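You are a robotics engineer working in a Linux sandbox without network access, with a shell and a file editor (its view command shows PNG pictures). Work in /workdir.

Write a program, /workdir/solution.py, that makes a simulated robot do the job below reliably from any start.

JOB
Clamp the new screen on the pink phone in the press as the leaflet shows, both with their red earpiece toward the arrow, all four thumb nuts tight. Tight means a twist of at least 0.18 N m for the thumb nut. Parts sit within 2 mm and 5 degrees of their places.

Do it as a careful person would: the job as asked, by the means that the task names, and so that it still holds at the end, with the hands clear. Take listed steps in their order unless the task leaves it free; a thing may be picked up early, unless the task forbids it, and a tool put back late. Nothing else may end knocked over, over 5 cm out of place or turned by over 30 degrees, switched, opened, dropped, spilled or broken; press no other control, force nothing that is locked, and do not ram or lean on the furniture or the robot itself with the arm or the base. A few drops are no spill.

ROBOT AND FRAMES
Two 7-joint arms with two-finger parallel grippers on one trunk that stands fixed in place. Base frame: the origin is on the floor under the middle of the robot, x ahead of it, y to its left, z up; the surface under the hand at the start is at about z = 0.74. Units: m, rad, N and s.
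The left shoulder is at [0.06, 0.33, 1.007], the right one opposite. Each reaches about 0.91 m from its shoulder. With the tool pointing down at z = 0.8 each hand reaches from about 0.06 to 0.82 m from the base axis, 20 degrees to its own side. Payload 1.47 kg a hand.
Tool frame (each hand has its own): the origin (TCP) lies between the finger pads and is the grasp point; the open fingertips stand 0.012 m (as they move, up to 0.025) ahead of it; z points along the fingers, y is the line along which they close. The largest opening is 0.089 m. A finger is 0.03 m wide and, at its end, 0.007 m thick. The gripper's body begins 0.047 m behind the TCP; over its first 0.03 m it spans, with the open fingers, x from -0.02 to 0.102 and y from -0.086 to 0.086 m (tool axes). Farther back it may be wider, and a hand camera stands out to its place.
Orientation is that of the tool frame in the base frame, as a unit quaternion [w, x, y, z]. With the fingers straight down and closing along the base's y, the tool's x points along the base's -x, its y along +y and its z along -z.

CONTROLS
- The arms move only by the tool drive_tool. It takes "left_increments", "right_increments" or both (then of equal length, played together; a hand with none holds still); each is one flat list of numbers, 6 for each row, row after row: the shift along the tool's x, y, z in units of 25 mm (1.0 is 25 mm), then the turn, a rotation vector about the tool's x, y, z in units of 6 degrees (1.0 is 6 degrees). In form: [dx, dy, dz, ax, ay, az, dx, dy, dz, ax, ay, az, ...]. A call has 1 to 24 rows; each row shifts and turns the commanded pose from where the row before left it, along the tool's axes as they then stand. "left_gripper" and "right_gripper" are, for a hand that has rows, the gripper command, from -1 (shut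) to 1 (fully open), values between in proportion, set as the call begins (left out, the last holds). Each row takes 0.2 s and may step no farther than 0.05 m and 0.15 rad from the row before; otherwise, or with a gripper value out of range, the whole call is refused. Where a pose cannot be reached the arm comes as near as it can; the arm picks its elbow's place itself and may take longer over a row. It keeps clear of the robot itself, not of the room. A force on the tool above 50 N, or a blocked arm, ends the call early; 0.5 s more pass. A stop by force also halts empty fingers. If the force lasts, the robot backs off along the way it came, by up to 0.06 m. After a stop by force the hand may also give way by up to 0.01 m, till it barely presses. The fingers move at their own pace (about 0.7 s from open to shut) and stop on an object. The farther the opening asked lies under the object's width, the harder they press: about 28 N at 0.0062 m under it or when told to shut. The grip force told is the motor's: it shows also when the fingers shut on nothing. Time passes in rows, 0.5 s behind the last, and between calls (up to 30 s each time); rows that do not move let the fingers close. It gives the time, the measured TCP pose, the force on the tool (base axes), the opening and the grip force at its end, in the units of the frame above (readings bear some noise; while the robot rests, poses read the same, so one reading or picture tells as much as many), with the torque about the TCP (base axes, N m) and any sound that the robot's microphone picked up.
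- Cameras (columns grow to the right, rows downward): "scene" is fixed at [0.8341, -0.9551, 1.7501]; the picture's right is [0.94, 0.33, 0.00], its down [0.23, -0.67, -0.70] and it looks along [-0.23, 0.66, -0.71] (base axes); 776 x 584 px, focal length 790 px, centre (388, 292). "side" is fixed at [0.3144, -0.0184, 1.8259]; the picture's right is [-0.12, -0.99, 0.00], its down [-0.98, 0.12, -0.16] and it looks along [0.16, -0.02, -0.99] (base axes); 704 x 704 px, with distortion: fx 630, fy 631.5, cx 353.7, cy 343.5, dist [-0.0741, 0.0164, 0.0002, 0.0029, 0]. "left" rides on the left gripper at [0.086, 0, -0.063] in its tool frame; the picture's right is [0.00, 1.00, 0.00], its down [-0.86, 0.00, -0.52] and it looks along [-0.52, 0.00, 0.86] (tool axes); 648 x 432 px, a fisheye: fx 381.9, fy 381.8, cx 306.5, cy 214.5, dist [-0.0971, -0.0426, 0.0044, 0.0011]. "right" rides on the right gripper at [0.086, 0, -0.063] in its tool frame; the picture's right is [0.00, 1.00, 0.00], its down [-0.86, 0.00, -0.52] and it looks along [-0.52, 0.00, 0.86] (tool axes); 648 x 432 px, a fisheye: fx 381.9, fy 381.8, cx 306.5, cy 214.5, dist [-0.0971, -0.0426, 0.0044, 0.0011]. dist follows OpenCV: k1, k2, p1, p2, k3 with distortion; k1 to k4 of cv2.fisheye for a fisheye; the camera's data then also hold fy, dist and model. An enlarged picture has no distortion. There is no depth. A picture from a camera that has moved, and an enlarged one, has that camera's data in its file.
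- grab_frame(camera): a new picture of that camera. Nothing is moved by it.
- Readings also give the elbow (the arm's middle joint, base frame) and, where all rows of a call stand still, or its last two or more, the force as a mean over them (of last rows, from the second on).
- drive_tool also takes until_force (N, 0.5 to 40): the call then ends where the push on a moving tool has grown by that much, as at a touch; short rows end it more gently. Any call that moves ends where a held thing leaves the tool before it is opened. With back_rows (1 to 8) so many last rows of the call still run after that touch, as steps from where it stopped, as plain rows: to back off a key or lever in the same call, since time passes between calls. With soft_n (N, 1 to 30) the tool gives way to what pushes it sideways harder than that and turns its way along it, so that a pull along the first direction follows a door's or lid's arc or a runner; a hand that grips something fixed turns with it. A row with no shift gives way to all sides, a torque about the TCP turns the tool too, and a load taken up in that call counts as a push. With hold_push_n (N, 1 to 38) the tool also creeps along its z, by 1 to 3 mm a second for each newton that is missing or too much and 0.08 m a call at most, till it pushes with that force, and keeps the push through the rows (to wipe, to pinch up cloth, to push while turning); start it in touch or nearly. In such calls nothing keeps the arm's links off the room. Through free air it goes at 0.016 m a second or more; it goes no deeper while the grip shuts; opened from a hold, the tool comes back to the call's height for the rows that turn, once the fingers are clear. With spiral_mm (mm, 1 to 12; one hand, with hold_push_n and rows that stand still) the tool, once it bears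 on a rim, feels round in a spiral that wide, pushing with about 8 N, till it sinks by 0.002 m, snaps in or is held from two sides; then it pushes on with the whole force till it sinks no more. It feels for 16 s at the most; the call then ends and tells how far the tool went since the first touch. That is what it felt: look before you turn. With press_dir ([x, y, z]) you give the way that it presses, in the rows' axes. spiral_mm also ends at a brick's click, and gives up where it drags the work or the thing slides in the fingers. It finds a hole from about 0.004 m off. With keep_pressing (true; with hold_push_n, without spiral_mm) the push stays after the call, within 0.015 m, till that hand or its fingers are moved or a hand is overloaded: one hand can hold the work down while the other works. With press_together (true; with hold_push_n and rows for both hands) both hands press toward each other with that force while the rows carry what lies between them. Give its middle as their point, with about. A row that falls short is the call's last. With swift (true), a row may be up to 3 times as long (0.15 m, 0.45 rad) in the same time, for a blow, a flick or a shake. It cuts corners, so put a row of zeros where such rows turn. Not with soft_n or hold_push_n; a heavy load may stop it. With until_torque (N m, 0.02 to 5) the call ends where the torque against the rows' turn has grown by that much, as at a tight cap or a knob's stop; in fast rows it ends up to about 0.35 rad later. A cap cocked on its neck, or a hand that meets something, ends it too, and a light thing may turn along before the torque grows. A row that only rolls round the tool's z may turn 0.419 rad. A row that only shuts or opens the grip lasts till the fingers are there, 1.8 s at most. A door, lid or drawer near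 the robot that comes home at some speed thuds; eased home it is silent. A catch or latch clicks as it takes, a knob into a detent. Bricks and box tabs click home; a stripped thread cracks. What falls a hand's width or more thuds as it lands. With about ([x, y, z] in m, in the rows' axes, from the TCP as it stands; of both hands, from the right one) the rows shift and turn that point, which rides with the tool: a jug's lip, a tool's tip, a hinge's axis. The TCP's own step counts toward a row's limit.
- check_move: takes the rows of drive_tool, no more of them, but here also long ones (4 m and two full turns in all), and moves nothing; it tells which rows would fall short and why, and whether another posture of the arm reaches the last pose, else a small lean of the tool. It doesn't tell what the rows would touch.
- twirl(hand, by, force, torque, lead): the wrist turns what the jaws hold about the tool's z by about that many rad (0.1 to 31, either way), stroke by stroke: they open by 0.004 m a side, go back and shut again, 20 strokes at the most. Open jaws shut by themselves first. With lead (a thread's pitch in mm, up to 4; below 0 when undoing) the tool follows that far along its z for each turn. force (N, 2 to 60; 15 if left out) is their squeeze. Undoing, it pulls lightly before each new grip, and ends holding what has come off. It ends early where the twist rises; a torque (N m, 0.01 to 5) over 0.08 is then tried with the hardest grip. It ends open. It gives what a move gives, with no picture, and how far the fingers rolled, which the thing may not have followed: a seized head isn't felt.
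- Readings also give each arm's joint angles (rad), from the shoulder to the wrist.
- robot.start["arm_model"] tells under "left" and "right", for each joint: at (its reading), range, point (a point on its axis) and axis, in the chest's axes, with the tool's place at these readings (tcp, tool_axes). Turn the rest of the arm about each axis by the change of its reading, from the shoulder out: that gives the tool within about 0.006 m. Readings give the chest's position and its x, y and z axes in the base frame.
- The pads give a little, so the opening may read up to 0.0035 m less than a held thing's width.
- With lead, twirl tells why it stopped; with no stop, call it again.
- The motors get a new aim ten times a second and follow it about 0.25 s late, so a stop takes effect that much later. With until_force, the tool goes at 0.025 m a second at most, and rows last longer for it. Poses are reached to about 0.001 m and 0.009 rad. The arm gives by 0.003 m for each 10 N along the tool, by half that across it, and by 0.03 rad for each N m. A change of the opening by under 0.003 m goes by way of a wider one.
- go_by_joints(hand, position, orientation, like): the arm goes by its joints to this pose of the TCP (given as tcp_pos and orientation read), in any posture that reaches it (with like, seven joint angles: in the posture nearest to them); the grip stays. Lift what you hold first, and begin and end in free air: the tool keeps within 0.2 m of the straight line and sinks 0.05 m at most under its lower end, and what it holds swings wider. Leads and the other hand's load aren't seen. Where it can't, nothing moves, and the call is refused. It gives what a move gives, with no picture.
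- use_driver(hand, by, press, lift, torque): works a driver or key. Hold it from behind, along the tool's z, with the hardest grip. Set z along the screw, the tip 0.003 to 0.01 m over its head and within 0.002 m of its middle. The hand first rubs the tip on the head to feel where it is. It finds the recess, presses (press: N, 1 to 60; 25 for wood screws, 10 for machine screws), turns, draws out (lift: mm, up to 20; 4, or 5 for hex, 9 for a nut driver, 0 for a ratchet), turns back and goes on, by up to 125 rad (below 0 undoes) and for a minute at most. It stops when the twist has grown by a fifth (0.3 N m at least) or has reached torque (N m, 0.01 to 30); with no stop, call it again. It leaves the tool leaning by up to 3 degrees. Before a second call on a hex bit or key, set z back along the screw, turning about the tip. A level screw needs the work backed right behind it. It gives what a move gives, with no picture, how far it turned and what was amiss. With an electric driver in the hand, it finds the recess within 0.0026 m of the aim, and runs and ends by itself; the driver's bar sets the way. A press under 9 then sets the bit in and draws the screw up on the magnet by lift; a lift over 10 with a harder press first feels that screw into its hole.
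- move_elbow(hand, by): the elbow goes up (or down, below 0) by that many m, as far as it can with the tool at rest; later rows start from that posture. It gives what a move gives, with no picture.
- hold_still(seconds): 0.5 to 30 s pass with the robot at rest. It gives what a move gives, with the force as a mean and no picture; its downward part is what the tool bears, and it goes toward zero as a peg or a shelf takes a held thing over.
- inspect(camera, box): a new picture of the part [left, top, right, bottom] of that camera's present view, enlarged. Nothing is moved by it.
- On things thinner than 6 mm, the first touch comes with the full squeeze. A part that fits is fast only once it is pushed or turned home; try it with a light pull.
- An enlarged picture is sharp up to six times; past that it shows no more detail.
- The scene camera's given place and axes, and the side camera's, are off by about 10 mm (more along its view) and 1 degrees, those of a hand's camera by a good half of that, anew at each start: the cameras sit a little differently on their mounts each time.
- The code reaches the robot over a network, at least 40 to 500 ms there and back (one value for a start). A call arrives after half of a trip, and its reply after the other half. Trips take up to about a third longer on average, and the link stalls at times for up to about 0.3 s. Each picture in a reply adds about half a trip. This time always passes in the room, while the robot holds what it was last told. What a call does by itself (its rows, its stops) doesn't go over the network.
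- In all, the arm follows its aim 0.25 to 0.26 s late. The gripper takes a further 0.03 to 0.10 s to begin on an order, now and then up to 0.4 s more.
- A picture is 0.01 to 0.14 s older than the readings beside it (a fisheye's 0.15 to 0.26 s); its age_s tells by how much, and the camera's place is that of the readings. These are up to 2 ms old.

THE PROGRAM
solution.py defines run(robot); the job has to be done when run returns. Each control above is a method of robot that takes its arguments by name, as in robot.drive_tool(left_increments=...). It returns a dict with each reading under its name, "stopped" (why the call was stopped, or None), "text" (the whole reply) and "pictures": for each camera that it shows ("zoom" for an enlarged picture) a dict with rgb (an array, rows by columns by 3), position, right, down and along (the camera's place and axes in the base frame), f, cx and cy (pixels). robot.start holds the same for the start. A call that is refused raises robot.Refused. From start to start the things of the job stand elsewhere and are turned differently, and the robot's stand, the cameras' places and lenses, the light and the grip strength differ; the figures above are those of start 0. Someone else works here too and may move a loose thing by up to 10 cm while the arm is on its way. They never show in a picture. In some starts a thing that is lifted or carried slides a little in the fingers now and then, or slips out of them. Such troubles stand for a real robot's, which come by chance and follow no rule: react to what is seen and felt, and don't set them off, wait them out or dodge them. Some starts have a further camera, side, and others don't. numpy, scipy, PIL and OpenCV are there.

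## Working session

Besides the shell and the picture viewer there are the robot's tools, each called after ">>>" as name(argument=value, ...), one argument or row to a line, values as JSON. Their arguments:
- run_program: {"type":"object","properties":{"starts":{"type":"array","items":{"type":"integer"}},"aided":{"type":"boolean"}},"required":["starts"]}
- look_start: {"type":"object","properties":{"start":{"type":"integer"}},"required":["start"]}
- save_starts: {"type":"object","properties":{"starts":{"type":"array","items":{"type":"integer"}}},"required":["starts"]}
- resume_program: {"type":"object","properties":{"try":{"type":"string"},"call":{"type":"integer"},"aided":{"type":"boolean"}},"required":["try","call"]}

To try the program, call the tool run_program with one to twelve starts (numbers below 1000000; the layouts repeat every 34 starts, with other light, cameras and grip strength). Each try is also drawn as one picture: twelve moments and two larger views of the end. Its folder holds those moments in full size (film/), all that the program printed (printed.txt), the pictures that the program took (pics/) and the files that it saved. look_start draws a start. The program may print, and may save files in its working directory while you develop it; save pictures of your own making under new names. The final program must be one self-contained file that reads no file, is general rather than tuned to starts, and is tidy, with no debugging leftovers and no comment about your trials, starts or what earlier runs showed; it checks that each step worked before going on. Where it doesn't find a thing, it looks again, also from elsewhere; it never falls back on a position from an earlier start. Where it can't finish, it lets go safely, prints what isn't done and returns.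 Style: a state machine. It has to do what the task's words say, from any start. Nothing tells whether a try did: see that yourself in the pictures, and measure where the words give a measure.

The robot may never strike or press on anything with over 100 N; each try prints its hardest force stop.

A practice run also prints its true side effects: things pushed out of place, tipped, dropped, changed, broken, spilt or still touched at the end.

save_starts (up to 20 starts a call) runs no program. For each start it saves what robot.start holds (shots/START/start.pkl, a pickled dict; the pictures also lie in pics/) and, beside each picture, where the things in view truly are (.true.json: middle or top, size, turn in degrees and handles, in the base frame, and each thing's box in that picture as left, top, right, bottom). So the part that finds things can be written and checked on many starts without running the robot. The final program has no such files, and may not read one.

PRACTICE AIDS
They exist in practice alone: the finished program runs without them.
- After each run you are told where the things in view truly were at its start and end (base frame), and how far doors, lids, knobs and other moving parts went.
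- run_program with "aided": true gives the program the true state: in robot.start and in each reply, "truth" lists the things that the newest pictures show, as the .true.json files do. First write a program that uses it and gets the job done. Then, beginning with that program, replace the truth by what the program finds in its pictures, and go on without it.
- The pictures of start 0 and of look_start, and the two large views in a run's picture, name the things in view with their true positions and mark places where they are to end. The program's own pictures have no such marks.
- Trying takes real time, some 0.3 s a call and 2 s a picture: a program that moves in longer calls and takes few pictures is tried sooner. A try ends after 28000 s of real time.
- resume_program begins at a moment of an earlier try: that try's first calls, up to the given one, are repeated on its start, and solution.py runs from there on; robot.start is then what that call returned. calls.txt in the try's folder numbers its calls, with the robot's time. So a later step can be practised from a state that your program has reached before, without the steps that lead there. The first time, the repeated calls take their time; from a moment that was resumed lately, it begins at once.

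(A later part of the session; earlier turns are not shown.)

>>> run_program(
  starts=[29,30,31,32,33,51,52,53,54,55],
)

```text
start 29: the program ran to its end; ended at 1607 s after 571 calls; force stops 0; side effects: none; picture: runs/026_start29/film.png
truly, at the start (base frame, m): green silicone pad middle [0.582, 0.343, 0.755], turned -87.0 degrees; open pink phone middle [0.674, 0.351, 0.757], turned -82.0 degrees; new screen middle [0.491, 0.336, 0.754], turned -87.0 degrees; yellow foam pad middle [0.48, -0.05, 0.757], turned -120.0 degrees; pressure plate middle [0.605, -0.155, 0.77], turned 59.0 degrees; thumb nut middle [0.533, -0.1, 0.753], turned -20.0 degrees; thumb nut middle [0.571, -0.045, 0.753], turned -178.0 degrees; thumb nut middle [0.724, 0.143, 0.747], turned 147.0 degrees; thumb nut middle [0.511, -0.176, 0.753], turned -123.0 degrees; long parts board middle [0.582, 0.343, 0.746], turned -85.0 degrees; square parts board middle [0.53, -0.129, 0.746], turned -123.0 degrees
truly, at the end (base frame, m): green silicone pad middle [0.63, 0.145, 0.754], turned -90.0 degrees; open pink phone middle [0.63, 0.145, 0.761], turned -90.0 degrees; new screen middle [0.63, 0.145, 0.766], turned -90.0 degrees; yellow foam pad middle [0.63, 0.145, 0.772], turned -90.0 degrees; pressure plate middle [0.631, 0.145, 0.793], turned 90.0 degrees; thumb nut middle [0.674, 0.197, 0.791], turned 16.0 degrees; thumb nut middle [0.586, 0.093, 0.791], turned -140.0 degrees; thumb nut middle [0.586, 0.197, 0.791], turned 163.0 degrees; thumb nut middle [0.674, 0.093, 0.791], turned -62.0 degrees; long parts board middle [0.582, 0.343, 0.746], turned -85.0 degrees; earpiece middle [0.614, 0.778, 0.756], turned -91.0 degrees; fingerprint reader middle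 [0.676, 0.778, 0.755], turned -92.0 degrees; selfie camera middle [0.738, 0.778, 0.756], turned -91.0 degrees; narrow parts board middle [0.645, 0.84, 0.746], turned -90.0 degrees; square parts board middle [0.531, -0.129, 0.746], turned -123.0 degrees
SEAT: the green silicone pad is not in the fingers
the green silicone pad is in place
the pink phone is in place
the new screen is in place
SEAT: the yellow foam pad is not in the fingers
the yellow foam pad is in place
the pressure plate is in place
the thumb nut is in place
the thumb nut is in place
the thumb nut is in place
the thumb nut is in place
thumb nut 1 holds 0.35 N m
thumb nut 2 holds 0.30 N m
thumb nut 3 holds 0.38 N m
thumb nut 4 holds 0.34 N m
the screen is clamped

start 30: the program ran to its end; ended at 2203 s after 817 calls; force stops 0; side effects: none; picture: runs/026_start30/film.png
truly, at the start (base frame, m): green silicone pad middle [0.607, 0.238, 0.755], turned -87.0 degrees; open pink phone middle [0.698, 0.245, 0.757], turned -82.0 degrees; new screen middle [0.515, 0.231, 0.754], turned -87.0 degrees; yellow foam pad middle [0.597, -0.148, 0.757], turned -95.0 degrees; pressure plate middle [0.773, -0.049, 0.766], turned -113.0 degrees; thumb nut middle [0.725, -0.427, 0.747], turned -18.0 degrees; thumb nut middle [0.783, -0.3, 0.753], turned 72.0 degrees; thumb nut middle [0.694, -0.16, 0.755], turned -7.0 degrees; thumb nut middle [0.665, -0.401, 0.747], turned 134.0 degrees; long parts board middle [0.607, 0.238, 0.746], turned -85.0 degrees; square parts board middle [0.676, -0.199, 0.746], turned -98.0 degrees
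truly, at the end (base frame, m): green silicone pad middle [0.68, 0.044, 0.754], turned -90.0 degrees; open pink phone middle [0.68, 0.045, 0.761], turned -90.0 degrees; new screen middle [0.68, 0.044, 0.766], turned -90.0 degrees; yellow foam pad middle [0.68, 0.045, 0.772], turned -90.0 degrees; pressure plate middle [0.681, 0.045, 0.793], turned -90.0 degrees; thumb nut middle [0.724, 0.097, 0.791], turned -172.0 degrees; thumb nut middle [0.724, -0.007, 0.791], turned 141.0 degrees; thumb nut middle [0.636, 0.097, 0.791], turned 44.0 degrees; thumb nut middle [0.636, -0.007, 0.791], turned 173.0 degrees; headphone jack middle [0.602, 0.678, 0.756], turned -91.0 degrees; earpiece middle [0.664, 0.678, 0.756], turned -91.0 degrees; fingerprint reader middle [0.726, 0.678, 0.755], turned -92.0 degrees; narrow parts board middle [0.695, 0.74, 0.746], turned -90.0 degrees; selfie camera middle [0.788, 0.678, 0.756], turned -91.0 degrees; long parts board middle [0.607, 0.238, 0.746], turned -85.0 degrees; square parts board middle [0.676, -0.199, 0.746], turned -98.0 degrees
SEAT: the green silicone pad is not in the fingers
the green silicone pad is in place
the pink phone is in place
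the new screen is in place
the yellow foam pad is in place
the pressure plate is in place
the thumb nut is in place
GRASP: the thumb nut is not in the fingers
the thumb nut is in place
SEAT: the thumb nut is not in the fingers
CHECK: the thumb nut does not sit right
SET_ASIDE: the thumb nut is not in the fingers
GRASP: the thumb nut is not in the fingers
the thumb nut is in place
SEAT: the thumb nut is not in the fingers
the thumb nut is in place
thumb nut 1 holds 0.34 N m
thumb nut 2 holds 0.30 N m
thumb nut 3 holds 0.32 N m
thumb nut 4 holds 0.34 N m
the screen is clamped

start 31: the program ran to its end; ended at 1134 s after 540 calls; force stops 0; side effects: none; picture: runs/026_start31/film.png
truly, at the start (base frame, m): green silicone pad middle [0.652, 0.223, 0.755], turned -103.0 degrees; open pink phone middle [0.742, 0.205, 0.757], turned -98.0 degrees; new screen middle [0.562, 0.242, 0.754], turned -103.0 degrees; yellow foam pad middle [0.615, -0.235, 0.757], turned -88.0 degrees; pressure plate middle [0.798, -0.185, 0.768], turned -98.0 degrees; thumb nut middle [0.511, -0.106, 0.747], turned 153.0 degrees; thumb nut middle [0.653, -0.457, 0.747], turned 56.0 degrees; thumb nut middle [0.418, -0.427, 0.747], turned 141.0 degrees; thumb nut middle [0.57, -0.456, 0.747], turned -88.0 degrees; long parts board middle [0.652, 0.223, 0.746], turned -102.0 degrees; square parts board middle [0.7, -0.275, 0.746], turned -90.0 degrees
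truly, at the end (base frame, m): green silicone pad middle [0.679, -0.005, 0.754], turned 90.0 degrees; open pink phone middle [0.68, -0.005, 0.761], turned -90.0 degrees; new screen middle [0.68, -0.005, 0.766], turned -90.0 degrees; yellow foam pad middle [0.68, -0.005, 0.772], turned -90.0 degrees; pressure plate middle [0.681, -0.005, 0.795], turned -91.0 degrees; thumb nut middle [0.511, -0.106, 0.747], turned 153.0 degrees; thumb nut middle [0.724, -0.057, 0.792], turned 28.0 degrees; thumb nut middle [0.418, -0.427, 0.747], turned 141.0 degrees; thumb nut middle [0.636, 0.047, 0.796], turned 178.0 degrees; narrow parts board middle [0.695, 0.69, 0.746], turned -90.0 degrees; square parts board middle [0.7, -0.275, 0.746], turned -90.0 degrees; long parts board middle [0.652, 0.223, 0.746], turned -102.0 degrees
the green silicone pad is in place
the pink phone is in place
the new screen is in place
the yellow foam pad is in place
the pressure plate is in place
the thumb nut is in place
not done: 4 tight thumb nuts

start 32: the program ran to its end; ended at 1386 s after 537 calls; force stops 0; side effects: none; picture: runs/026_start32/film.png
truly, at the start (base frame, m): green silicone pad middle [0.514, 0.375, 0.755], turned -113.0 degrees; open pink phone middle [0.599, 0.341, 0.757], turned -108.0 degrees; new screen middle [0.428, 0.409, 0.754], turned -113.0 degrees; yellow foam pad middle [0.523, -0.12, 0.757], turned -87.0 degrees; pressure plate middle [0.716, -0.328, 0.761], turned 122.0 degrees; thumb nut middle [0.68, 0.114, 0.747], turned -41.0 degrees; thumb nut middle [0.834, -0.112, 0.747], turned -174.0 degrees; thumb nut middle [0.319, -0.156, 0.747], turned 56.0 degrees; thumb nut middle [0.539, -0.234, 0.753], turned -75.0 degrees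; square parts board middle [0.608, -0.159, 0.746], turned -89.0 degrees; long parts board middle [0.514, 0.375, 0.746], turned -112.0 degrees
truly, at the end (base frame, m): green silicone pad middle [0.58, 0.145, 0.754], turned 90.0 degrees; open pink phone middle [0.581, 0.145, 0.761], turned -90.0 degrees; new screen middle [0.58, 0.145, 0.766], turned -90.0 degrees; yellow foam pad middle [0.581, 0.145, 0.772], turned -90.0 degrees; pressure plate middle [0.58, 0.145, 0.793], turned 90.0 degrees; thumb nut middle [0.624, 0.197, 0.791], turned -65.0 degrees; thumb nut middle [0.536, 0.093, 0.791], turned -132.0 degrees; thumb nut middle [0.624, 0.093, 0.791], turned 151.0 degrees; thumb nut middle [0.536, 0.197, 0.791], turned -8.0 degrees; long parts board middle [0.514, 0.375, 0.746], turned -112.0 degrees; leaflet middle [0.832, 0.237, 0.873], turned -94.0 degrees; square parts board middle [0.608, -0.159, 0.746], turned -89.0 degrees
the green silicone pad is in place
the pink phone is in place
the new screen is in place
the yellow foam pad is in place
the pressure plate is in place
the thumb nut is in place
the thumb nut is in place
the thumb nut is in place
the thumb nut is in place
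thumb nut 1 holds 0.30 N m
thumb nut 2 holds 0.29 N m
thumb nut 3 holds 0.29 N m
thumb nut 4 holds 0.30 N m
the screen is clamped

start 33: the program ran to its end; ended at 1461 s after 574 calls; force stops 0; side effects: none; picture: runs/026_start33/film.png
truly, at the start (base frame, m): green silicone pad middle [0.633, 0.327, 0.755], turned -69.0 degrees; open pink phone middle [0.718, 0.363, 0.757], turned -64.0 degrees; new screen middle [0.548, 0.292, 0.754], turned -69.0 degrees; yellow foam pad middle [0.563, -0.148, 0.757], turned -88.0 degrees; pressure plate middle [0.704, -0.084, 0.767], turned -125.0 degrees; thumb nut middle [0.65, -0.209, 0.753], turned -164.0 degrees; thumb nut middle [0.474, 0.083, 0.747], turned -167.0 degrees; thumb nut middle [0.854, -0.258, 0.747], turned -153.0 degrees; thumb nut middle [0.408, -0.093, 0.747], turned -21.0 degrees; long parts board middle [0.633, 0.327, 0.746], turned -67.0 degrees; square parts board middle [0.648, -0.188, 0.746], turned -90.0 degrees
truly, at the end (base frame, m): green silicone pad middle [0.63, 0.095, 0.754], turned -90.0 degrees; open pink phone middle [0.63, 0.095, 0.761], turned -90.0 degrees; new screen middle [0.63, 0.095, 0.766], turned -90.0 degrees; yellow foam pad middle [0.63, 0.095, 0.772], turned -90.0 degrees; pressure plate middle [0.63, 0.095, 0.793], turned -90.0 degrees; thumb nut middle [0.586, 0.147, 0.791], turned -64.0 degrees; thumb nut middle [0.674, 0.043, 0.791], turned -131.0 degrees; thumb nut middle [0.674, 0.147, 0.791], turned -96.0 degrees; thumb nut middle [0.586, 0.043, 0.791], turned 25.0 degrees; headphone jack middle [0.552, 0.728, 0.756], turned -91.0 degrees; long parts board middle [0.633, 0.327, 0.746], turned -67.0 degrees; earpiece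 middle [0.614, 0.728, 0.756], turned -91.0 degrees; fingerprint reader middle [0.676, 0.728, 0.755], turned -92.0 degrees; selfie camera middle [0.738, 0.728, 0.756], turned -91.0 degrees; narrow parts board middle [0.645, 0.79, 0.746], turned -90.0 degrees; square parts board middle [0.648, -0.189, 0.746], turned -90.0 degrees
the green silicone pad is in place
the pink phone is in place
the new screen is in place
the yellow foam pad is in place
the pressure plate is in place
the thumb nut is in place
SEAT: the thumb nut is not in the fingers
the thumb nut is in place
the thumb nut is in place
GRASP: the thumb nut is not in the fingers
SEAT: the thumb nut is not in the fingers
the thumb nut is in place
thumb nut 1 holds 0.35 N m
thumb nut 2 holds 0.31 N m
thumb nut 3 holds 0.35 N m
thumb nut 4 holds 0.39 N m
the screen is clamped

start 51: the program ran to its end; ended at 1442 s after 541 calls; force stops 0; side effects: none; picture: runs/026_start51/film.png
truly, at the start (base frame, m): green silicone pad middle [0.592, 0.296, 0.755], turned -102.0 degrees; open pink phone middle [0.682, 0.279, 0.757], turned -97.0 degrees; new screen middle [0.501, 0.314, 0.754], turned -102.0 degrees; yellow foam pad middle [0.529, -0.141, 0.757], turned -88.0 degrees; pressure plate middle [0.809, -0.24, 0.76], turned -19.0 degrees; thumb nut middle [0.766, -0.35, 0.747], turned 50.0 degrees; thumb nut middle [0.72, 0.127, 0.747], turned 63.0 degrees; thumb nut middle [0.417, -0.087, 0.747], turned 179.0 degrees; thumb nut middle [0.449, 0.017, 0.747], turned -93.0 degrees; long parts board middle [0.592, 0.296, 0.746], turned -101.0 degrees; square parts board middle [0.614, -0.182, 0.746], turned -91.0 degrees
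truly, at the end (base frame, m): green silicone pad middle [0.58, 0.095, 0.754], turned 90.0 degrees; open pink phone middle [0.58, 0.095, 0.761], turned -90.0 degrees; new screen middle [0.58, 0.094, 0.766], turned -90.0 degrees; yellow foam pad middle [0.58, 0.095, 0.772], turned -90.0 degrees; pressure plate middle [0.579, 0.094, 0.793], turned 90.0 degrees; thumb nut middle [0.624, 0.147, 0.791], turned 148.0 degrees; thumb nut middle [0.536, 0.147, 0.791], turned 126.0 degrees; thumb nut middle [0.624, 0.043, 0.791], turned -150.0 degrees; thumb nut middle [0.536, 0.043, 0.791], turned -55.0 degrees; earpiece middle [0.564, 0.728, 0.756], turned -91.0 degrees; headphone jack middle [0.502, 0.728, 0.756], turned -91.0 degrees; fingerprint reader middle [0.626, 0.728, 0.755], turned -92.0 degrees; long parts board middle [0.592, 0.296, 0.746], turned -101.0 degrees; selfie camera middle [0.688, 0.728, 0.756], turned -91.0 degrees; narrow parts board middle [0.595, 0.79, 0.746], turned -90.0 degrees; square parts board middle [0.614, -0.182, 0.746], turned -91.0 degrees
the green silicone pad is in place
the pink phone is in place
SEAT: the new screen is not in the fingers
the new screen is in place
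the yellow foam pad is in place
the pressure plate is in place
the thumb nut is in place
the thumb nut is in place
the thumb nut is in place
the thumb nut is in place
thumb nut 1 holds 0.30 N m
thumb nut 2 holds 0.29 N m
thumb nut 3 holds 0.29 N m
thumb nut 4 holds 0.36 N m
the screen is clamped

start 52: the program ran to its end; ended at 1457 s after 547 calls; force stops 0; side effects: none; picture: runs/026_start52/film.png
truly, at the start (base frame, m): green silicone pad middle [0.562, 0.367, 0.755], turned -79.0 degrees; open pink phone middle [0.652, 0.386, 0.757], turned -74.0 degrees; new screen middle [0.472, 0.348, 0.754], turned -79.0 degrees; yellow foam pad middle [0.515, -0.135, 0.757], turned -88.0 degrees; pressure plate middle [0.677, -0.124, 0.77], turned -109.0 degrees; thumb nut middle [0.379, -0.339, 0.747], turned 169.0 degrees; thumb nut middle [0.442, 0.007, 0.747], turned -138.0 degrees; thumb nut middle [0.361, -0.148, 0.747], turned -99.0 degrees; thumb nut middle [0.6, -0.386, 0.747], turned -90.0 degrees; long parts board middle [0.562, 0.367, 0.746], turned -78.0 degrees; square parts board middle [0.6, -0.175, 0.746], turned -90.0 degrees; leaflet middle [0.871, 0.186, 0.873], turned -90.0 degrees
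truly, at the end (base frame, m): green silicone pad middle [0.58, 0.095, 0.754], turned -90.0 degrees; open pink phone middle [0.581, 0.095, 0.761], turned -90.0 degrees; new screen middle [0.58, 0.095, 0.766], turned -90.0 degrees; yellow foam pad middle [0.58, 0.095, 0.772], turned -90.0 degrees; pressure plate middle [0.58, 0.095, 0.793], turned -90.0 degrees; thumb nut middle [0.536, 0.043, 0.791], turned -131.0 degrees; thumb nut middle [0.624, 0.043, 0.791], turned -92.0 degrees; thumb nut middle [0.624, 0.147, 0.791], turned -30.0 degrees; thumb nut middle [0.536, 0.147, 0.791], turned -20.0 degrees; long parts board middle [0.562, 0.367, 0.746], turned -78.0 degrees; earpiece middle [0.564, 0.728, 0.756], turned -91.0 degrees; headphone jack middle [0.502, 0.728, 0.756], turned -91.0 degrees; selfie camera middle [0.688, 0.728, 0.756], turned -91.0 degrees; narrow parts board middle [0.595, 0.79, 0.746], turned -90.0 degrees; square parts board middle [0.6, -0.175, 0.746], turned -90.0 degrees
the green silicone pad is in place
the pink phone is in place
the new screen is in place
the yellow foam pad is in place
the pressure plate is in place
the thumb nut is in place
the thumb nut is in place
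the thumb nut is in place
GRASP: the thumb nut has been moved
the thumb nut is in place
thumb nut 1 holds 0.36 N m
thumb nut 2 holds 0.32 N m
thumb nut 3 holds 0.35 N m
thumb nut 4 holds 0.30 N m
the screen is clamped

start 53: the program ran to its end; ended at 1388 s after 563 calls; force stops 0; side effects: none; picture: runs/026_start53/film.png
truly, at the start (base frame, m): green silicone pad middle [0.62, 0.365, 0.755], turned -111.0 degrees; open pink phone middle [0.707, 0.334, 0.757], turned -106.0 degrees; new screen middle [0.534, 0.396, 0.754], turned -111.0 degrees; yellow foam pad middle [0.627, -0.081, 0.757], turned -87.0 degrees; pressure plate middle [0.549, 0.11, 0.763], turned -164.0 degrees; thumb nut middle [0.499, -0.003, 0.747], turned 92.0 degrees; thumb nut middle [0.55, -0.096, 0.747], turned -167.0 degrees; thumb nut middle [0.773, -0.315, 0.747], turned 54.0 degrees; thumb nut middle [0.588, -0.214, 0.753], turned -150.0 degrees; long parts board middle [0.62, 0.365, 0.746], turned -109.0 degrees
truly, at the end (base frame, m): green silicone pad middle [0.68, 0.145, 0.754], turned 90.0 degrees; open pink phone middle [0.68, 0.145, 0.761], turned -90.0 degrees; new screen middle [0.681, 0.144, 0.766], turned -90.0 degrees; yellow foam pad middle [0.68, 0.145, 0.772], turned -90.0 degrees; pressure plate middle [0.68, 0.145, 0.793], turned -90.0 degrees; thumb nut middle [0.724, 0.093, 0.791], turned 133.0 degrees; thumb nut middle [0.724, 0.197, 0.791], turned -127.0 degrees; thumb nut middle [0.636, 0.197, 0.791], turned 121.0 degrees; thumb nut middle [0.636, 0.093, 0.791], turned -115.0 degrees; long parts board middle [0.62, 0.365, 0.746], turned -109.0 degrees; headphone jack middle [0.602, 0.778, 0.756], turned -91.0 degrees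; earpiece middle [0.664, 0.778, 0.756], turned -91.0 degrees; fingerprint reader middle [0.726, 0.778, 0.755], turned -92.0 degrees; narrow parts board middle [0.695, 0.84, 0.746], turned -90.0 degrees; leaflet middle [0.907, 0.255, 0.873], turned -92.0 degrees
the green silicone pad is in place
the pink phone is in place
the new screen is in place
the yellow foam pad is in place
the pressure plate is in place
the thumb nut is in place
the thumb nut is in place
the thumb nut is in place
the thumb nut is in place
thumb nut 1 holds 0.38 N m
thumb nut 2 holds 0.40 N m
thumb nut 3 holds 0.38 N m
thumb nut 4 holds 0.32 N m
the screen is clamped

start 54: the program ran to its end; ended at 1549 s after 615 calls; force stops 0; side effects: none; picture: runs/026_start54/film.png
truly, at the start (base frame, m): green silicone pad middle [0.565, 0.348, 0.755], turned -107.0 degrees; open pink phone middle [0.653, 0.323, 0.757], turned -102.0 degrees; new screen middle [0.476, 0.372, 0.754], turned -107.0 degrees; yellow foam pad middle [0.474, -0.048, 0.757], turned -97.0 degrees; pressure plate middle [0.399, 0.134, 0.757], turned 34.0 degrees; thumb nut middle [0.79, -0.194, 0.747], turned -84.0 degrees; thumb nut middle [0.675, -0.197, 0.75], turned -31.0 degrees; thumb nut middle [0.574, -0.289, 0.747], turned 117.0 degrees; thumb nut middle [0.555, -0.069, 0.753], turned 11.0 degrees; long parts board middle [0.565, 0.348, 0.746], turned -105.0 degrees; square parts board middle [0.551, -0.101, 0.746], turned -99.0 degrees
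truly, at the end (base frame, m): green silicone pad middle [0.58, 0.145, 0.754], turned 90.0 degrees; open pink phone middle [0.58, 0.145, 0.761], turned -90.0 degrees; new screen middle [0.58, 0.145, 0.766], turned -90.0 degrees; yellow foam pad middle [0.58, 0.145, 0.772], turned -90.0 degrees; pressure plate middle [0.581, 0.145, 0.793], turned 90.0 degrees; thumb nut middle [0.536, 0.093, 0.791], turned -10.0 degrees; thumb nut middle [0.624, 0.197, 0.791], turned 135.0 degrees; thumb nut middle [0.536, 0.197, 0.791], turned 52.0 degrees; thumb nut middle [0.624, 0.093, 0.791], turned 51.0 degrees; long parts board middle [0.565, 0.348, 0.746], turned -105.0 degrees; earpiece middle [0.564, 0.778, 0.756], turned -91.0 degrees; headphone jack middle [0.502, 0.778, 0.756], turned -91.0 degrees; fingerprint reader middle [0.626, 0.778, 0.755], turned -92.0 degrees; narrow parts board middle [0.595, 0.84, 0.746], turned -90.0 degrees
the green silicone pad is in place
the pink phone is in place
the new screen is in place
the yellow foam pad is in place
the pressure plate is in place
the thumb nut is in place
GRASP: the thumb nut has been moved
the thumb nut is in place
GRASP: the thumb nut is not in the fingers
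the thumb nut is in place
the thumb nut is in place
thumb nut 1 holds 0.31 N m
thumb nut 2 holds 0.28 N m
thumb nut 3 holds 0.34 N m
thumb nut 4 holds 0.36 N m
the screen is clamped

start 55: the program ran to its end; ended at 1825 s after 669 calls; force stops 0; side effects: none; picture: runs/026_start55/film.png
truly, at the start (base frame, m): green silicone pad middle [0.591, 0.231, 0.755], turned -91.0 degrees; open pink phone middle [0.683, 0.233, 0.757], turned -85.0 degrees; new screen middle [0.499, 0.23, 0.754], turned -91.0 degrees; yellow foam pad middle [0.427, -0.257, 0.757], turned -84.0 degrees; pressure plate middle [0.439, -0.054, 0.763], turned -34.0 degrees; thumb nut middle [0.826, -0.411, 0.747], turned -93.0 degrees; thumb nut middle [0.545, -0.389, 0.753], turned -118.0 degrees; thumb nut middle [0.706, -0.433, 0.747], turned -29.0 degrees; thumb nut middle [0.665, -0.082, 0.747], turned -129.0 degrees; square parts board middle [0.515, -0.291, 0.746], turned -86.0 degrees; long parts board middle [0.591, 0.231, 0.746], turned -89.0 degrees; leaflet middle [0.838, -0.114, 0.873], turned -94.0 degrees
truly, at the end (base frame, m): green silicone pad middle [0.58, -0.005, 0.754], turned -90.0 degrees; open pink phone middle [0.58, -0.005, 0.761], turned -90.0 degrees; new screen middle [0.58, -0.005, 0.766], turned -90.0 degrees; yellow foam pad middle [0.581, -0.005, 0.772], turned -90.0 degrees; pressure plate middle [0.579, -0.004, 0.793], turned -90.0 degrees; thumb nut middle [0.536, -0.057, 0.791], turned -25.0 degrees; thumb nut middle [0.536, 0.047, 0.791], turned -87.0 degrees; thumb nut middle [0.624, -0.057, 0.791], turned -116.0 degrees; thumb nut middle [0.624, 0.047, 0.791], turned -67.0 degrees; narrow parts board middle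 [0.595, 0.69, 0.746], turned -90.0 degrees; square parts board middle [0.515, -0.291, 0.746], turned -86.0 degrees; long parts board middle [0.591, 0.231, 0.746], turned -89.0 degrees
the green silicone pad is in place
the pink phone is in place
the new screen is in place
the yellow foam pad is in place
GRASP: the pressure plate has been moved
the pressure plate is in place
SEAT: the thumb nut is not in the fingers
the thumb nut is in place
the thumb nut is in place
the thumb nut is in place
the thumb nut is in place
thumb nut 1 holds 0.32 N m
thumb nut 2 holds 0.31 N m
thumb nut 3 holds 0.28 N m
thumb nut 4 holds 0.29 N m
the screen is clamped
```

View /workdir/runs/026_start31/film.png

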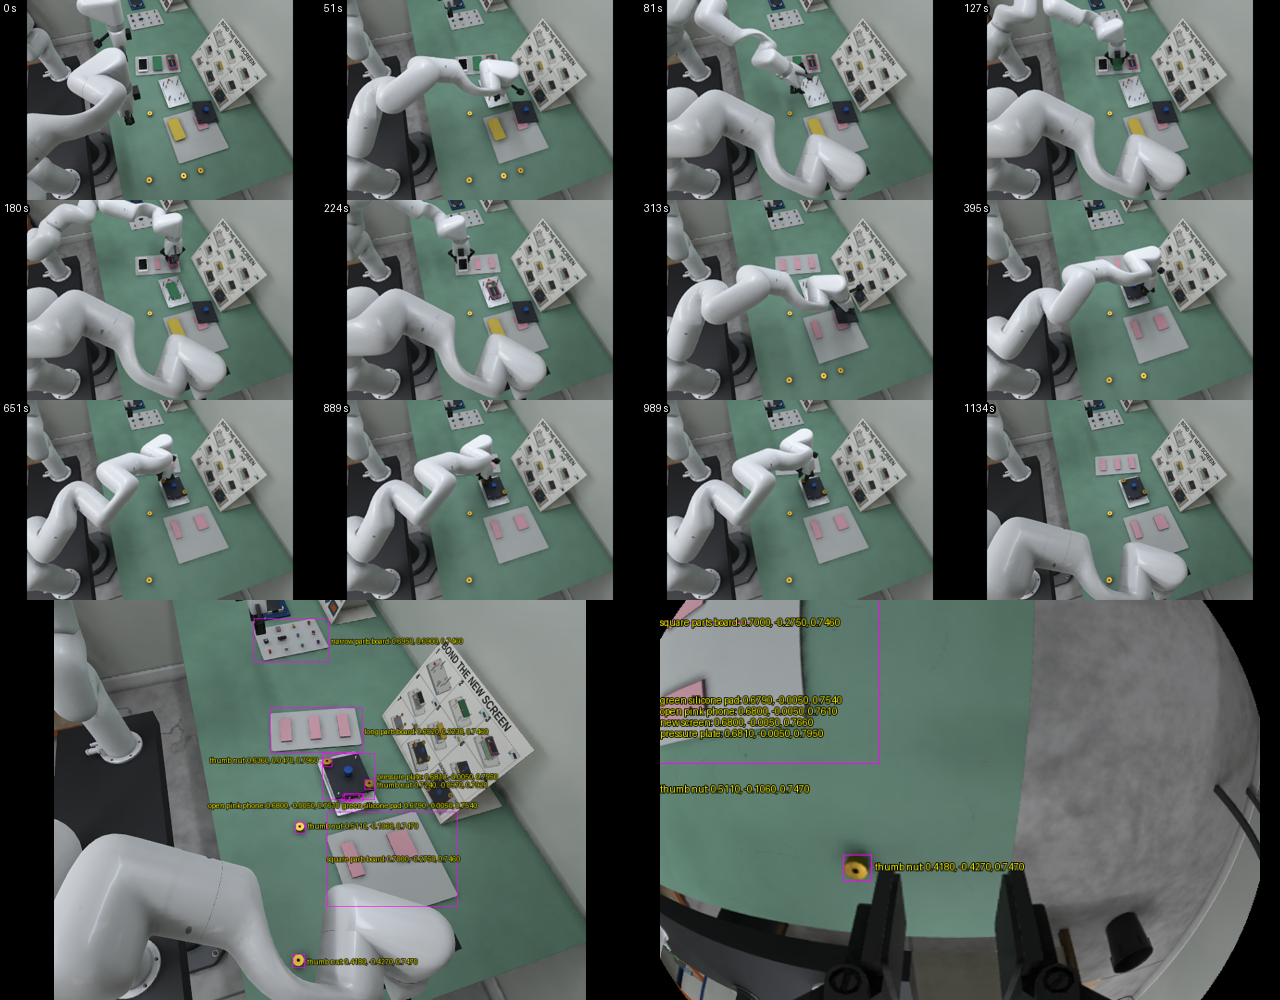

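```bash
cd /workdir/runs/026_start31; ls; cat printed.txt; wc -l calls.txt; sed -n 330,545p calls.txt | cut -c1-260
```

```text
calls.txt
film
film.png
pics
printed.txt
solution.py
the green silicone pad is in place
the pink phone is in place
the new screen is in place
the yellow foam pad is in place
the pressure plate is in place
the thumb nut is in place
not done: 4 tight thumb nuts
540 calls.txt
330 685.6 s drive_tool
331 686.6 s drive_tool
332 687.8 s drive_tool
333 688.7 s drive_tool
334 689.6 s drive_tool
335 701.3 s twirl
336 702.2 s drive_tool
337 703.8 s drive_tool
338 704.9 s hold_still
339 705.1 s inspect
340 707.4 s drive_tool
341 708.5 s drive_tool
342 709.5 s drive_tool
343 711.0 s drive_tool
344 722.7 s twirl
345 723.8 s drive_tool
346 725.2 s drive_tool
347 726.4 s hold_still
348 726.6 s inspect
349 729.0 s drive_tool
350 730.1 s drive_tool
351 731.1 s drive_tool
352 732.6 s drive_tool
353 733.5 s drive_tool
354 745.0 s twirl
355 746.4 s drive_tool
356 747.9 s drive_tool
357 749.0 s hold_still
358 749.2 s inspect
359 751.4 s drive_tool
360 752.5 s drive_tool
361 754.2 s drive_tool
362 755.7 s drive_tool
363 757.3 s drive_tool
364 758.2 s drive_tool
365 759.2 s drive_tool
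366 760.0 s drive_tool
367 760.9 s drive_tool
368 772.5 s twirl
369 773.9 s drive_tool
370 775.3 s drive_tool
371 776.5 s hold_still
372 776.7 s inspect
373 778.9 s drive_tool
374 780.0 s drive_tool
375 780.8 s drive_tool
376 782.1 s drive_tool
377 783.0 s drive_tool
378 783.8 s drive_tool
379 784.7 s drive_tool
380 785.6 s drive_tool
381 796.9 s twirl
382 798.3 s drive_tool
383 799.7 s drive_tool
384 800.9 s hold_still
385 801.0 s inspect
386 803.2 s drive_tool
387 804.1 s drive_tool
388 805.1 s drive_tool
389 806.6 s drive_tool
390 807.5 s drive_tool
391 819.1 s twirl
392 820.2 s drive_tool
393 821.7 s drive_tool
394 822.8 s hold_still
395 823.0 s inspect
396 825.2 s drive_tool
397 826.2 s drive_tool
398 827.1 s drive_tool
399 828.0 s drive_tool
400 829.3 s drive_tool
401 830.1 s drive_tool
402 831.0 s drive_tool
403 842.4 s twirl
404 843.3 s drive_tool
405 844.8 s drive_tool
406 845.9 s hold_still
407 846.1 s inspect
408 848.5 s drive_tool
409 849.4 s drive_tool
410 850.3 s drive_tool
411 851.5 s drive_tool
412 852.4 s drive_tool
413 863.9 s twirl
414 864.9 s drive_tool
415 866.4 s drive_tool
416 867.5 s hold_still
417 867.7 s inspect
418 870.3 s drive_tool
419 871.2 s drive_tool
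420 872.2 s drive_tool
421 873.5 s drive_tool
422 874.4 s drive_tool
423 875.2 s drive_tool
424 876.1 s drive_tool
425 876.9 s drive_tool
426 888.8 s twirl
427 889.8 s drive_tool
428 891.3 s drive_tool
429 892.5 s hold_still
430 892.6 s inspect
431 895.2 s drive_tool
432 896.2 s drive_tool
433 897.1 s drive_tool
434 898.6 s drive_tool
435 899.5 s drive_tool
436 900.3 s drive_tool
437 901.3 s drive_tool
438 902.2 s drive_tool
439 914.0 s twirl
440 915.1 s drive_tool
441 916.6 s drive_tool
442 917.7 s hold_still
443 917.9 s inspect
444 921.0 s drive_tool
445 922.0 s drive_tool
446 923.1 s drive_tool
447 924.4 s drive_tool
448 925.2 s drive_tool
449 926.1 s drive_tool
450 927.0 s drive_tool
451 938.8 s twirl
452 939.9 s drive_tool
453 941.4 s drive_tool
454 942.5 s hold_still
455 942.7 s inspect
456 945.2 s drive_tool
457 946.2 s drive_tool
458 947.1 s drive_tool
459 948.4 s drive_tool
460 960.3 s twirl
461 961.2 s drive_tool
462 962.7 s drive_tool
463 963.8 s hold_still
464 964.0 s inspect
465 966.8 s drive_tool
466 967.9 s drive_tool
467 968.9 s drive_tool
468 970.4 s drive_tool
469 982.2 s twirl
470 983.1 s drive_tool
471 984.6 s drive_tool
472 985.7 s hold_still
473 985.9 s inspect
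474 988.7 s drive_tool
475 989.7 s drive_tool
476 990.7 s drive_tool
477 992.2 s drive_tool
478 993.0 s drive_tool
479 993.9 s drive_tool
480 1005.8 s twirl
481 1006.9 s drive_tool
482 1008.5 s drive_tool
483 1009.6 s hold_still
484 1009.8 s inspect
485 1012.6 s drive_tool
486 1013.7 s drive_tool
487 1014.7 s drive_tool
488 1016.0 s drive_tool
489 1016.8 s drive_tool
490 1017.7 s drive_tool
491 1029.6 s twirl
492 1030.6 s drive_tool
493 1032.2 s drive_tool
494 1033.4 s hold_still
495 1033.6 s inspect
496 1036.5 s drive_tool
497 1037.6 s drive_tool
498 1038.5 s drive_tool
499 1039.7 s drive_tool
500 1040.6 s drive_tool
501 1052.4 s twirl
502 1053.5 s drive_tool
503 1054.9 s drive_tool
504 1056.1 s hold_still
505 1056.3 s inspect
506 1058.9 s drive_tool
507 1059.9 s drive_tool
508 1060.9 s drive_tool
509 1062.2 s drive_tool
510 1063.1 s drive_tool
511 1063.9 s drive_tool
512 1064.8 s drive_tool
513 1076.7 s twirl
514 1077.7 s drive_tool
515 1079.2 s drive_tool
516 1080.3 s hold_still
517 1080.5 s inspect
518 1083.4 s drive_tool
519 1084.3 s drive_tool
520 1085.1 s drive_tool
521 1086.6 s drive_tool
522 1087.5 s drive_tool
523 1088.3 s drive_tool
524 1089.2 s drive_tool
525 1101.3 s twirl
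526 1102.3 s drive_tool
527 1103.8 s drive_tool
528 1105.0 s hold_still
529 1105.1 s inspect
530 1107.7 s drive_tool
531 1108.8 s drive_tool
532 1109.8 s drive_tool
533 1111.1 s drive_tool
534 1111.9 s drive_tool
535 1124.0 s twirl
536 1125.0 s drive_tool
537 1126.5 s drive_tool
538 1127.6 s hold_still
539 1127.8 s inspect
540 1133.6 s drive_tool
```

```bash
cd /workdir/runs/026_start31; ls pics | grep png | tail -50 | tr '\n' ' '; echo; sed -n 195,330p calls.txt | awk '{printf "%s:%s:%s  ", $1,$2,$4} END{print ""}'; cat /workdir/mont.py; cat /workdir/dev/resume.py; cat /workdir/build.sh; cat /workdir/dev/hooks.py
```

```text
190_zoom.png 195_right.png 197_zoom.png 202_zoom.png 209_zoom.png 212_zoom.png 225_zoom.png 230_zoom.png 234_right.png 236_zoom.png 240_zoom.png 247_zoom.png 250_zoom.png 257_zoom.png 262_zoom.png 266_zoom.png 270_right.png 272_zoom.png 276_zoom.png 282_zoom.png 286_zoom.png 293_zoom.png 314_zoom.png 317_right.png 319_zoom.png 324_zoom.png 332_zoom.png 335_zoom.png 342_zoom.png 360_zoom.png 370_zoom.png 382_zoom.png 392_zoom.png 402_zoom.png 417_zoom.png 430_zoom.png 441_zoom.png 454_zoom.png 464_zoom.png 478_zoom.png 491_zoom.png 504_zoom.png 513_zoom.png 522_zoom.png 534_zoom.png 545_zoom.png 556_zoom.png 568_zoom.png 580_zoom.png 591_zoom.png 
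195:302.4:drive_tool  196:303.5:drive_tool  197:304.9:drive_tool  198:306.1:hold_still  199:306.3:inspect  200:313.3:drive_tool  201:314.4:hold_still  202:314.6:grab_frame  203:316.4:hold_still  204:316.6:inspect  205:318.8:drive_tool  206:321.2:drive_tool  207:322.4:hold_still  208:322.6:inspect  209:325.7:drive_tool  210:326.5:drive_tool  211:327.6:drive_tool  212:330.3:drive_tool  213:331.5:hold_still  214:331.6:inspect  215:337.7:drive_tool  216:338.9:hold_still  217:339.1:inspect  218:340.9:drive_tool  219:341.8:drive_tool  220:342.7:drive_tool  221:343.5:drive_tool  222:344.4:drive_tool  223:345.6:hold_still  224:345.7:inspect  225:349.6:drive_tool  226:351.9:drive_tool  227:353.1:hold_still  228:353.2:inspect  229:358.8:drive_tool  230:360.2:drive_tool  231:361.4:hold_still  232:361.6:inspect  233:367.7:drive_tool  234:368.9:hold_still  235:369.0:grab_frame  236:370.7:hold_still  237:370.9:inspect  238:374.2:drive_tool  239:376.8:drive_tool  240:377.9:hold_still  241:378.1:inspect  242:381.8:drive_tool  243:382.6:drive_tool  244:383.7:drive_tool  245:385.6:drive_tool  246:386.7:hold_still  247:386.9:inspect  248:394.9:drive_tool  249:396.0:hold_still  250:396.2:inspect  251:400.2:drive_tool  252:401.0:drive_tool  253:402.1:drive_tool  254:403.0:drive_tool  255:403.8:drive_tool  256:405.0:hold_still  257:405.2:inspect  258:409.7:drive_tool  259:410.6:drive_tool  260:412.3:drive_tool  261:413.7:drive_tool  262:414.7:drive_tool  263:415.8:drive_tool  264:418.5:drive_tool  265:419.6:drive_tool  266:420.6:drive_tool  267:422.1:drive_tool  268:422.9:drive_tool  269:423.8:drive_tool  270:492.2:twirl  271:553.7:twirl  272:555.1:drive_tool  273:556.5:drive_tool  274:557.7:hold_still  275:557.9:inspect  276:563.8:drive_tool  277:565.0:hold_still  278:565.1:grab_frame  279:566.8:hold_still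  280:566.9:inspect  281:569.1:drive_tool  282:571.8:drive_tool  283:572.6:drive_tool  284:573.8:hold_still  285:574.0:inspect  286:577.1:drive_tool  287:578.0:drive_tool  288:578.9:drive_tool  289:579.9:drive_tool  290:581.8:drive_tool  291:583.0:hold_still  292:583.1:inspect  293:588.5:drive_tool  294:589.7:hold_still  295:589.9:inspect  296:591.8:drive_tool  297:592.7:drive_tool  298:593.6:drive_tool  299:594.4:drive_tool  300:595.5:drive_tool  301:596.6:hold_still  302:596.8:inspect  303:601.2:drive_tool  304:602.1:drive_tool  305:603.8:drive_tool  306:606.2:drive_tool  307:607.3:drive_tool  308:608.4:drive_tool  309:609.9:drive_tool  310:610.9:drive_tool  311:611.8:drive_tool  312:613.2:drive_tool  313:614.1:drive_tool  314:650.6:twirl  315:651.7:drive_tool  316:653.3:drive_tool  317:654.5:hold_still  318:654.6:inspect  319:656.8:drive_tool  320:657.8:drive_tool  321:658.7:drive_tool  322:660.2:drive_tool  323:661.0:drive_tool  324:678.1:twirl  325:679.2:drive_tool  326:680.6:drive_tool  327:681.8:hold_still  328:682.0:inspect  329:684.5:drive_tool  330:685.6:drive_tool  
import sys, cv2, numpy as np
def mont(files, out, cols=3, w=None):
    ims=[cv2.imread(f) if isinstance(f,str) else f for f in files]
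    if w: ims=[cv2.resize(i,(w,int(i.shape[0]*w/i.shape[1])),interpolation=cv2.INTER_AREA) for i in ims]
    H=max(i.shape[0] for i in ims); W=max(i.shape[1] for i in ims)
    rows=(len(ims)+cols-1)//cols
    M=np.zeros((rows*H,cols*W,3),np.uint8)
    for k,i in enumerate(ims):
        M[k//cols*H:k//cols*H+i.shape[0],k%cols*W:k%cols*W+i.shape[1]]=i
    cv2.imwrite(out,M)
if __name__=='__main__':
    mont(sys.argv[4:],sys.argv[1],int(sys.argv[2]),int(sys.argv[3]) or None)


# ================================================================ resume hook
def _resume(robot, run_name, upto, fitted, nuts, state, hand='right', **extra):
    L = []
    with open(f'/workdir/runs/{run_name}/views.pkl', 'rb') as f:
        while len(L) <= upto:
            try: L.append(_pk.load(f))
            except EOFError: break
    st = dict(_pk.load(open(f'/workdir/shots/{int(run_name.split("start")[1]) % 34}/start.pkl', 'rb'))); now = robot.start
    for k in now:
        if k != 'pictures' or len(now[k]) >= 3: st[k] = now[k]
    spy = _Spy(robot); spy.start = st
    J = Job(spy); _JOB[0] = J; e = L[-1]; B = J.bench
    B.press, B.leaflet = e['press'], e['leaflet']; B.z = B.press[2, 3]
    cams = {a.hand: a.camera for a in J.arms}
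    for x in L: cams[x['hand']].__dict__.update(x['camera'])
    J.calibrated = True; last = None
    kinds = {k.name: k for k in STACK + [NUT]}
    for x in L:
        if x['pic'].get('model') == 'fisheye':
            pic = dict(x['pic'], rgb=cv2.imdecode(x['png'], 1)); v = View(pic, cams[x['hand']], x['place'], x['opening'])
            J.views.append(v); B.take_in(v, ageing=1.0 if x['state'] in ('survey', 'calibrate') else 0.6)
        if x['state'] == 'grasp': J.kind, J.pose = kinds[x['kind']], x['pose']; J.forget_part(J.views)
    for k in STACK[:fitted]:
        J.kind = k; B.fitted.append((k, J.seats()[0]))
    places = J.on_studs(J.stack_height())
    for x in L:
        if x['state'] == 'check' and x['kind'] == 'thumb nut' and len(J.nuts()) < nuts:
            p = min(places, key=lambda p: distance(p, x['pose']))
            if not any(p is q for q in J.nuts()): B.fitted.append((NUT, p))
    J.arm = [a for a in J.arms if a.hand == hand][0]
    J.kind = (STACK + [NUT] * 5)[len(B.fitted)]; J.pose = e['pose']
    if extra.get('load'): J.arm.load, J.arm.hold = J.kind, e['hold']
    _N[0] = len(L)
    return J
def _go(J, state, stop=lambda J, s: False):
    while state is not State.END and not stop(J, state):
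        try:
            state = getattr(J, state.name.lower())()
        except (Trouble, J.robot.Refused) as trouble:
            print(f'{state.name}: {trouble}'); J.setbacks += 1
            state = {State.GIVE_UP: State.PARK, State.PARK: State.END}.get(state, State.RECOVER)
        if J.setbacks > 10: print('TOO MANY'); break
    print(f'real {_time.time()-_T0:.0f}s calls {_CALLS[0]}')
#!/bin/sh
# build.sh [extra dev files...]: sol.py is the clean program; solution.py also gets the extras
cd /workdir && cat src/[a-z]_*.py > dev/sol.py
if [ "$1" != "none" ]; then cat dev/sol.py "$@" > solution.py; fi


# ================================================================ development hooks
import pickle as _pk, time as _time, os as _os
np.set_printoptions(suppress=True, precision=2, linewidth=220)
import builtins as _bi
_LOG = []
def print(*a, **k):
    t = ' '.join(str(x) for x in a)
    with open('trace.txt', 'a') as f: f.write(t + '\n')
    if not t.startswith((' ', '[')) and 'in place' not in t: _bi.print(t[:150])
_T0 = _time.time(); _JOB = [None]; _N = [0]; _STATE = ['']
def _yaw(T): return np.degrees(np.arctan2(T[1, 0], T[0, 0]))
def _show(T): return f'{T[:3,3]*1000} y{_yaw(T):.1f} t{np.degrees(tilt_of(T)):.1f}'
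def _wrap_state(name):
    f = getattr(Job, name)
    def g(self):
        _JOB[0] = self; _STATE[0] = name
        print(f'[c{_CALLS[0]} {_time.time()-_T0:.0f}s/{max(a.reading["clock"] for a in self.arms):.0f}s] {name.upper()}', self.kind.name if self.kind else '', self.arm.hand, flush=True)
        r = f(self)
        if name == 'calibrate':
            print('   press', _show(self.bench.press), 'leaflet', _show(self.bench.leaflet), [((a.camera.mount[:3,3]-a.camera.stated[:3,3])*1000, turn_of(a.camera.mount@inv(a.camera.stated))*1000) for a in self.arms])
        if name in ('approach',) and r is State.GRASP: h = inv(self.tool) @ self.pose; print('   grasp', self.arm.hand, _show(self.tool), f'lean {np.degrees(np.arcsin(self.tool[2,0])):.0f} hold {self.kind.middle(h)*1000} lean {np.degrees(np.arctan2(h[0,2],-h[2,2])):.0f} stretch {self.arm.stretch(self.tool):.3f}')
        if name in ('find',): print('   found', _show(self.pose))
        if name in ('grasp','seat','run_down'): print('   tool', _show(self.arm.tool), 'w', self.arm.opening, 'j', self.arm.read('joint angles'))
        if name == 'check': print('   miss', _show(inv(self.seat_pose)@self.pose))
        return r
    setattr(Job, name, g)
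for _s in State:
    if _s is not State.END: _wrap_state(_s.name.lower())
_view_of = Arm.view_of
def _logged_view(self, picture):
    v = _view_of(self, picture); v.number = _N[0]; _N[0] += 1; j = _JOB[0]
    pic = {k: picture[k] for k in picture if k != 'rgb'}
    with open('views.pkl', 'ab') as f:
        _pk.dump(dict(n=v.number, state=_STATE[0], kind=j.kind.name if j and j.kind else None, hand=self.hand, pic=pic, png=cv2.imencode('.png', picture['rgb'])[1], place=self.read('tcp_pos'), opening=self.opening, camera=dict(self.camera.__dict__), press=j.bench.press if j else None, leaflet=j.bench.leaflet if j else None, pose=j.pose if j else None, hold=self.hold if self.load else None, truth=_TRUTH[0]), f)
    return v
Arm.view_of = _logged_view
_TRUTH = [None]
_measure = measure
def measure(kind, guess, others, view):
    t0 = _time.time(); pose, share = _measure(kind, guess, others, view); t = ''; self = _JOB[0]
    if _TRUTH[0]:
        mid = apply(pose, np.array([0, 0, kind.hull[:, 2].max() / 2]))
        c = [x for x in _TRUTH[0] if kind.name in x['name']]
        if c:
            x = min(c, key=lambda x: norm(mid - x['centre'])); t = f"err {(mid-x['centre'])*1000} truth y{x['yaw']} t{x['tilt']}"
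    h = inv(view.tool) @ pose
    print(f'   measure #{view.number}', _show(pose), f'share {share:.2f} {_time.time()-t0:.0f}s', t, f'hold {kind.middle(h)*1000} lean {np.degrees(np.arctan2(h[0,2],-h[2,2])):.0f}' if self.arm.load else '')
    return pose, share
_settle = Arm.settle
def _logged_settle(self, goal, within=0.4*MM, **o):
    n = _CALLS[0]; r = _settle(self, goal, within, **o); m = inv(self.tool) @ goal
    if within < 2*MM or _CALLS[0]-n > 2: print(f'   settle {_CALLS[0]-n} calls', m[:3,3]*1000, turn_of(m)*1000, 'TOUCH' if r else '')
    return r
Arm.settle = _logged_settle
_lower = Job.lower
def _logged_lower(self, *a, **k):
    _lower(self, *a, **k); print(f'   lower gap {self.gap(self.seat_pose)*1000 if _STATE[0] == "seat" else 0:.1f}', _show(self.arm.tool@self.arm.hold), 'tool', _show(self.arm.tool), 'j', self.arm.read('joint angles'))
Job.lower = _logged_lower
_CALLS = [0]
class _Spy:
    def __init__(s, robot): s._r = robot; s.start = robot.start; s.Refused = robot.Refused
    def __getattr__(s, name):
        f = getattr(s._r, name)
        def g(**k):
            _CALLS[0] += 1; r = f(**k)
            if name in ('inspect', 'grab_frame'): _TRUTH[0] = r.get('truth')
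            extra = [l for l in r['text'].split('\n') if l and not l.startswith(('left_', 'right_', 'chest', 'clock', 'left joint', 'right joint', 'truth'))] if name in ('drive_tool','twirl','move_elbow','hold_still') else []
            if name in ('twirl','move_elbow','go_by_joints') or 'hold_push_n' in k or (extra and name != 'hold_still') or r.get('stopped'):
                h = k.get('hand') or ('left' if 'left_increments' in k else 'right')
                print(f'      call {_CALLS[0]} {name}', {a: b for a, b in k.items() if 'increments' not in a and a not in ('press_dir','position','orientation','like','lead','force','hand')}, [('TOUCH' if 'as much as was asked' in e else e[:160]) for e in extra], r.get(h + '_tcp_pos'), 'F', r.get(h + '_wrist_force'), 'T', r.get(h + '_ft_torque'), 'w', r.get(h + '_opening'))
            if name == 'drive_tool' and (_STATE[0] == 'grasp' and -1.0 in (k.get('left_gripper'), k.get('right_gripper')) or _STATE[0] == 'set_aside' and {'left_gripper', 'right_gripper'} & set(k)):
                h = 'left' if 'left_gripper' in k else 'right'; print(f'      shut w {r[h + "_opening"]} F {r[h + "_wrist_force"]} T {r[h + "_ft_torque"]}')
            if _STATE[0] == 'prove' and name == 'drive_tool' and len(k) == 1 and len(list(k.values())[0]) == 6 and abs(list(k.values())[0][5] - 0.4775) < 0.01:
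                h = list(k)[0].split('_')[0]; print(f'      step T {r[h + "_ft_torque"]} j7 {r[h + "_joint angles"][6]} w {r[h + "_opening"]}')
            return r
        return g
def run(robot):
    Job(_Spy(robot)).run()
    print(f'real {_time.time()-_T0:.0f}s calls {_CALLS[0]}', flush=True)
```

```bash
cd /workdir/runs/026_start31/pics; python3 /workdir/mont.py /workdir/v/s31.png 4 400 212_zoom.png 225_zoom.png 230_zoom.png 247_zoom.png 250_zoom.png 257_zoom.png 262_zoom.png 266_zoom.png 270_right.png 314_zoom.png 360_zoom.png 591_zoom.png; ls | grep png | wc -l; ls ../film
```

```text
98
00_0s.png
01_51s.png
02_81s.png
03_127s.png
04_180s.png
05_224s.png
06_313s.png
07_395s.png
08_651s.png
09_889s.png
10_989s.png
11_1134s.png
```

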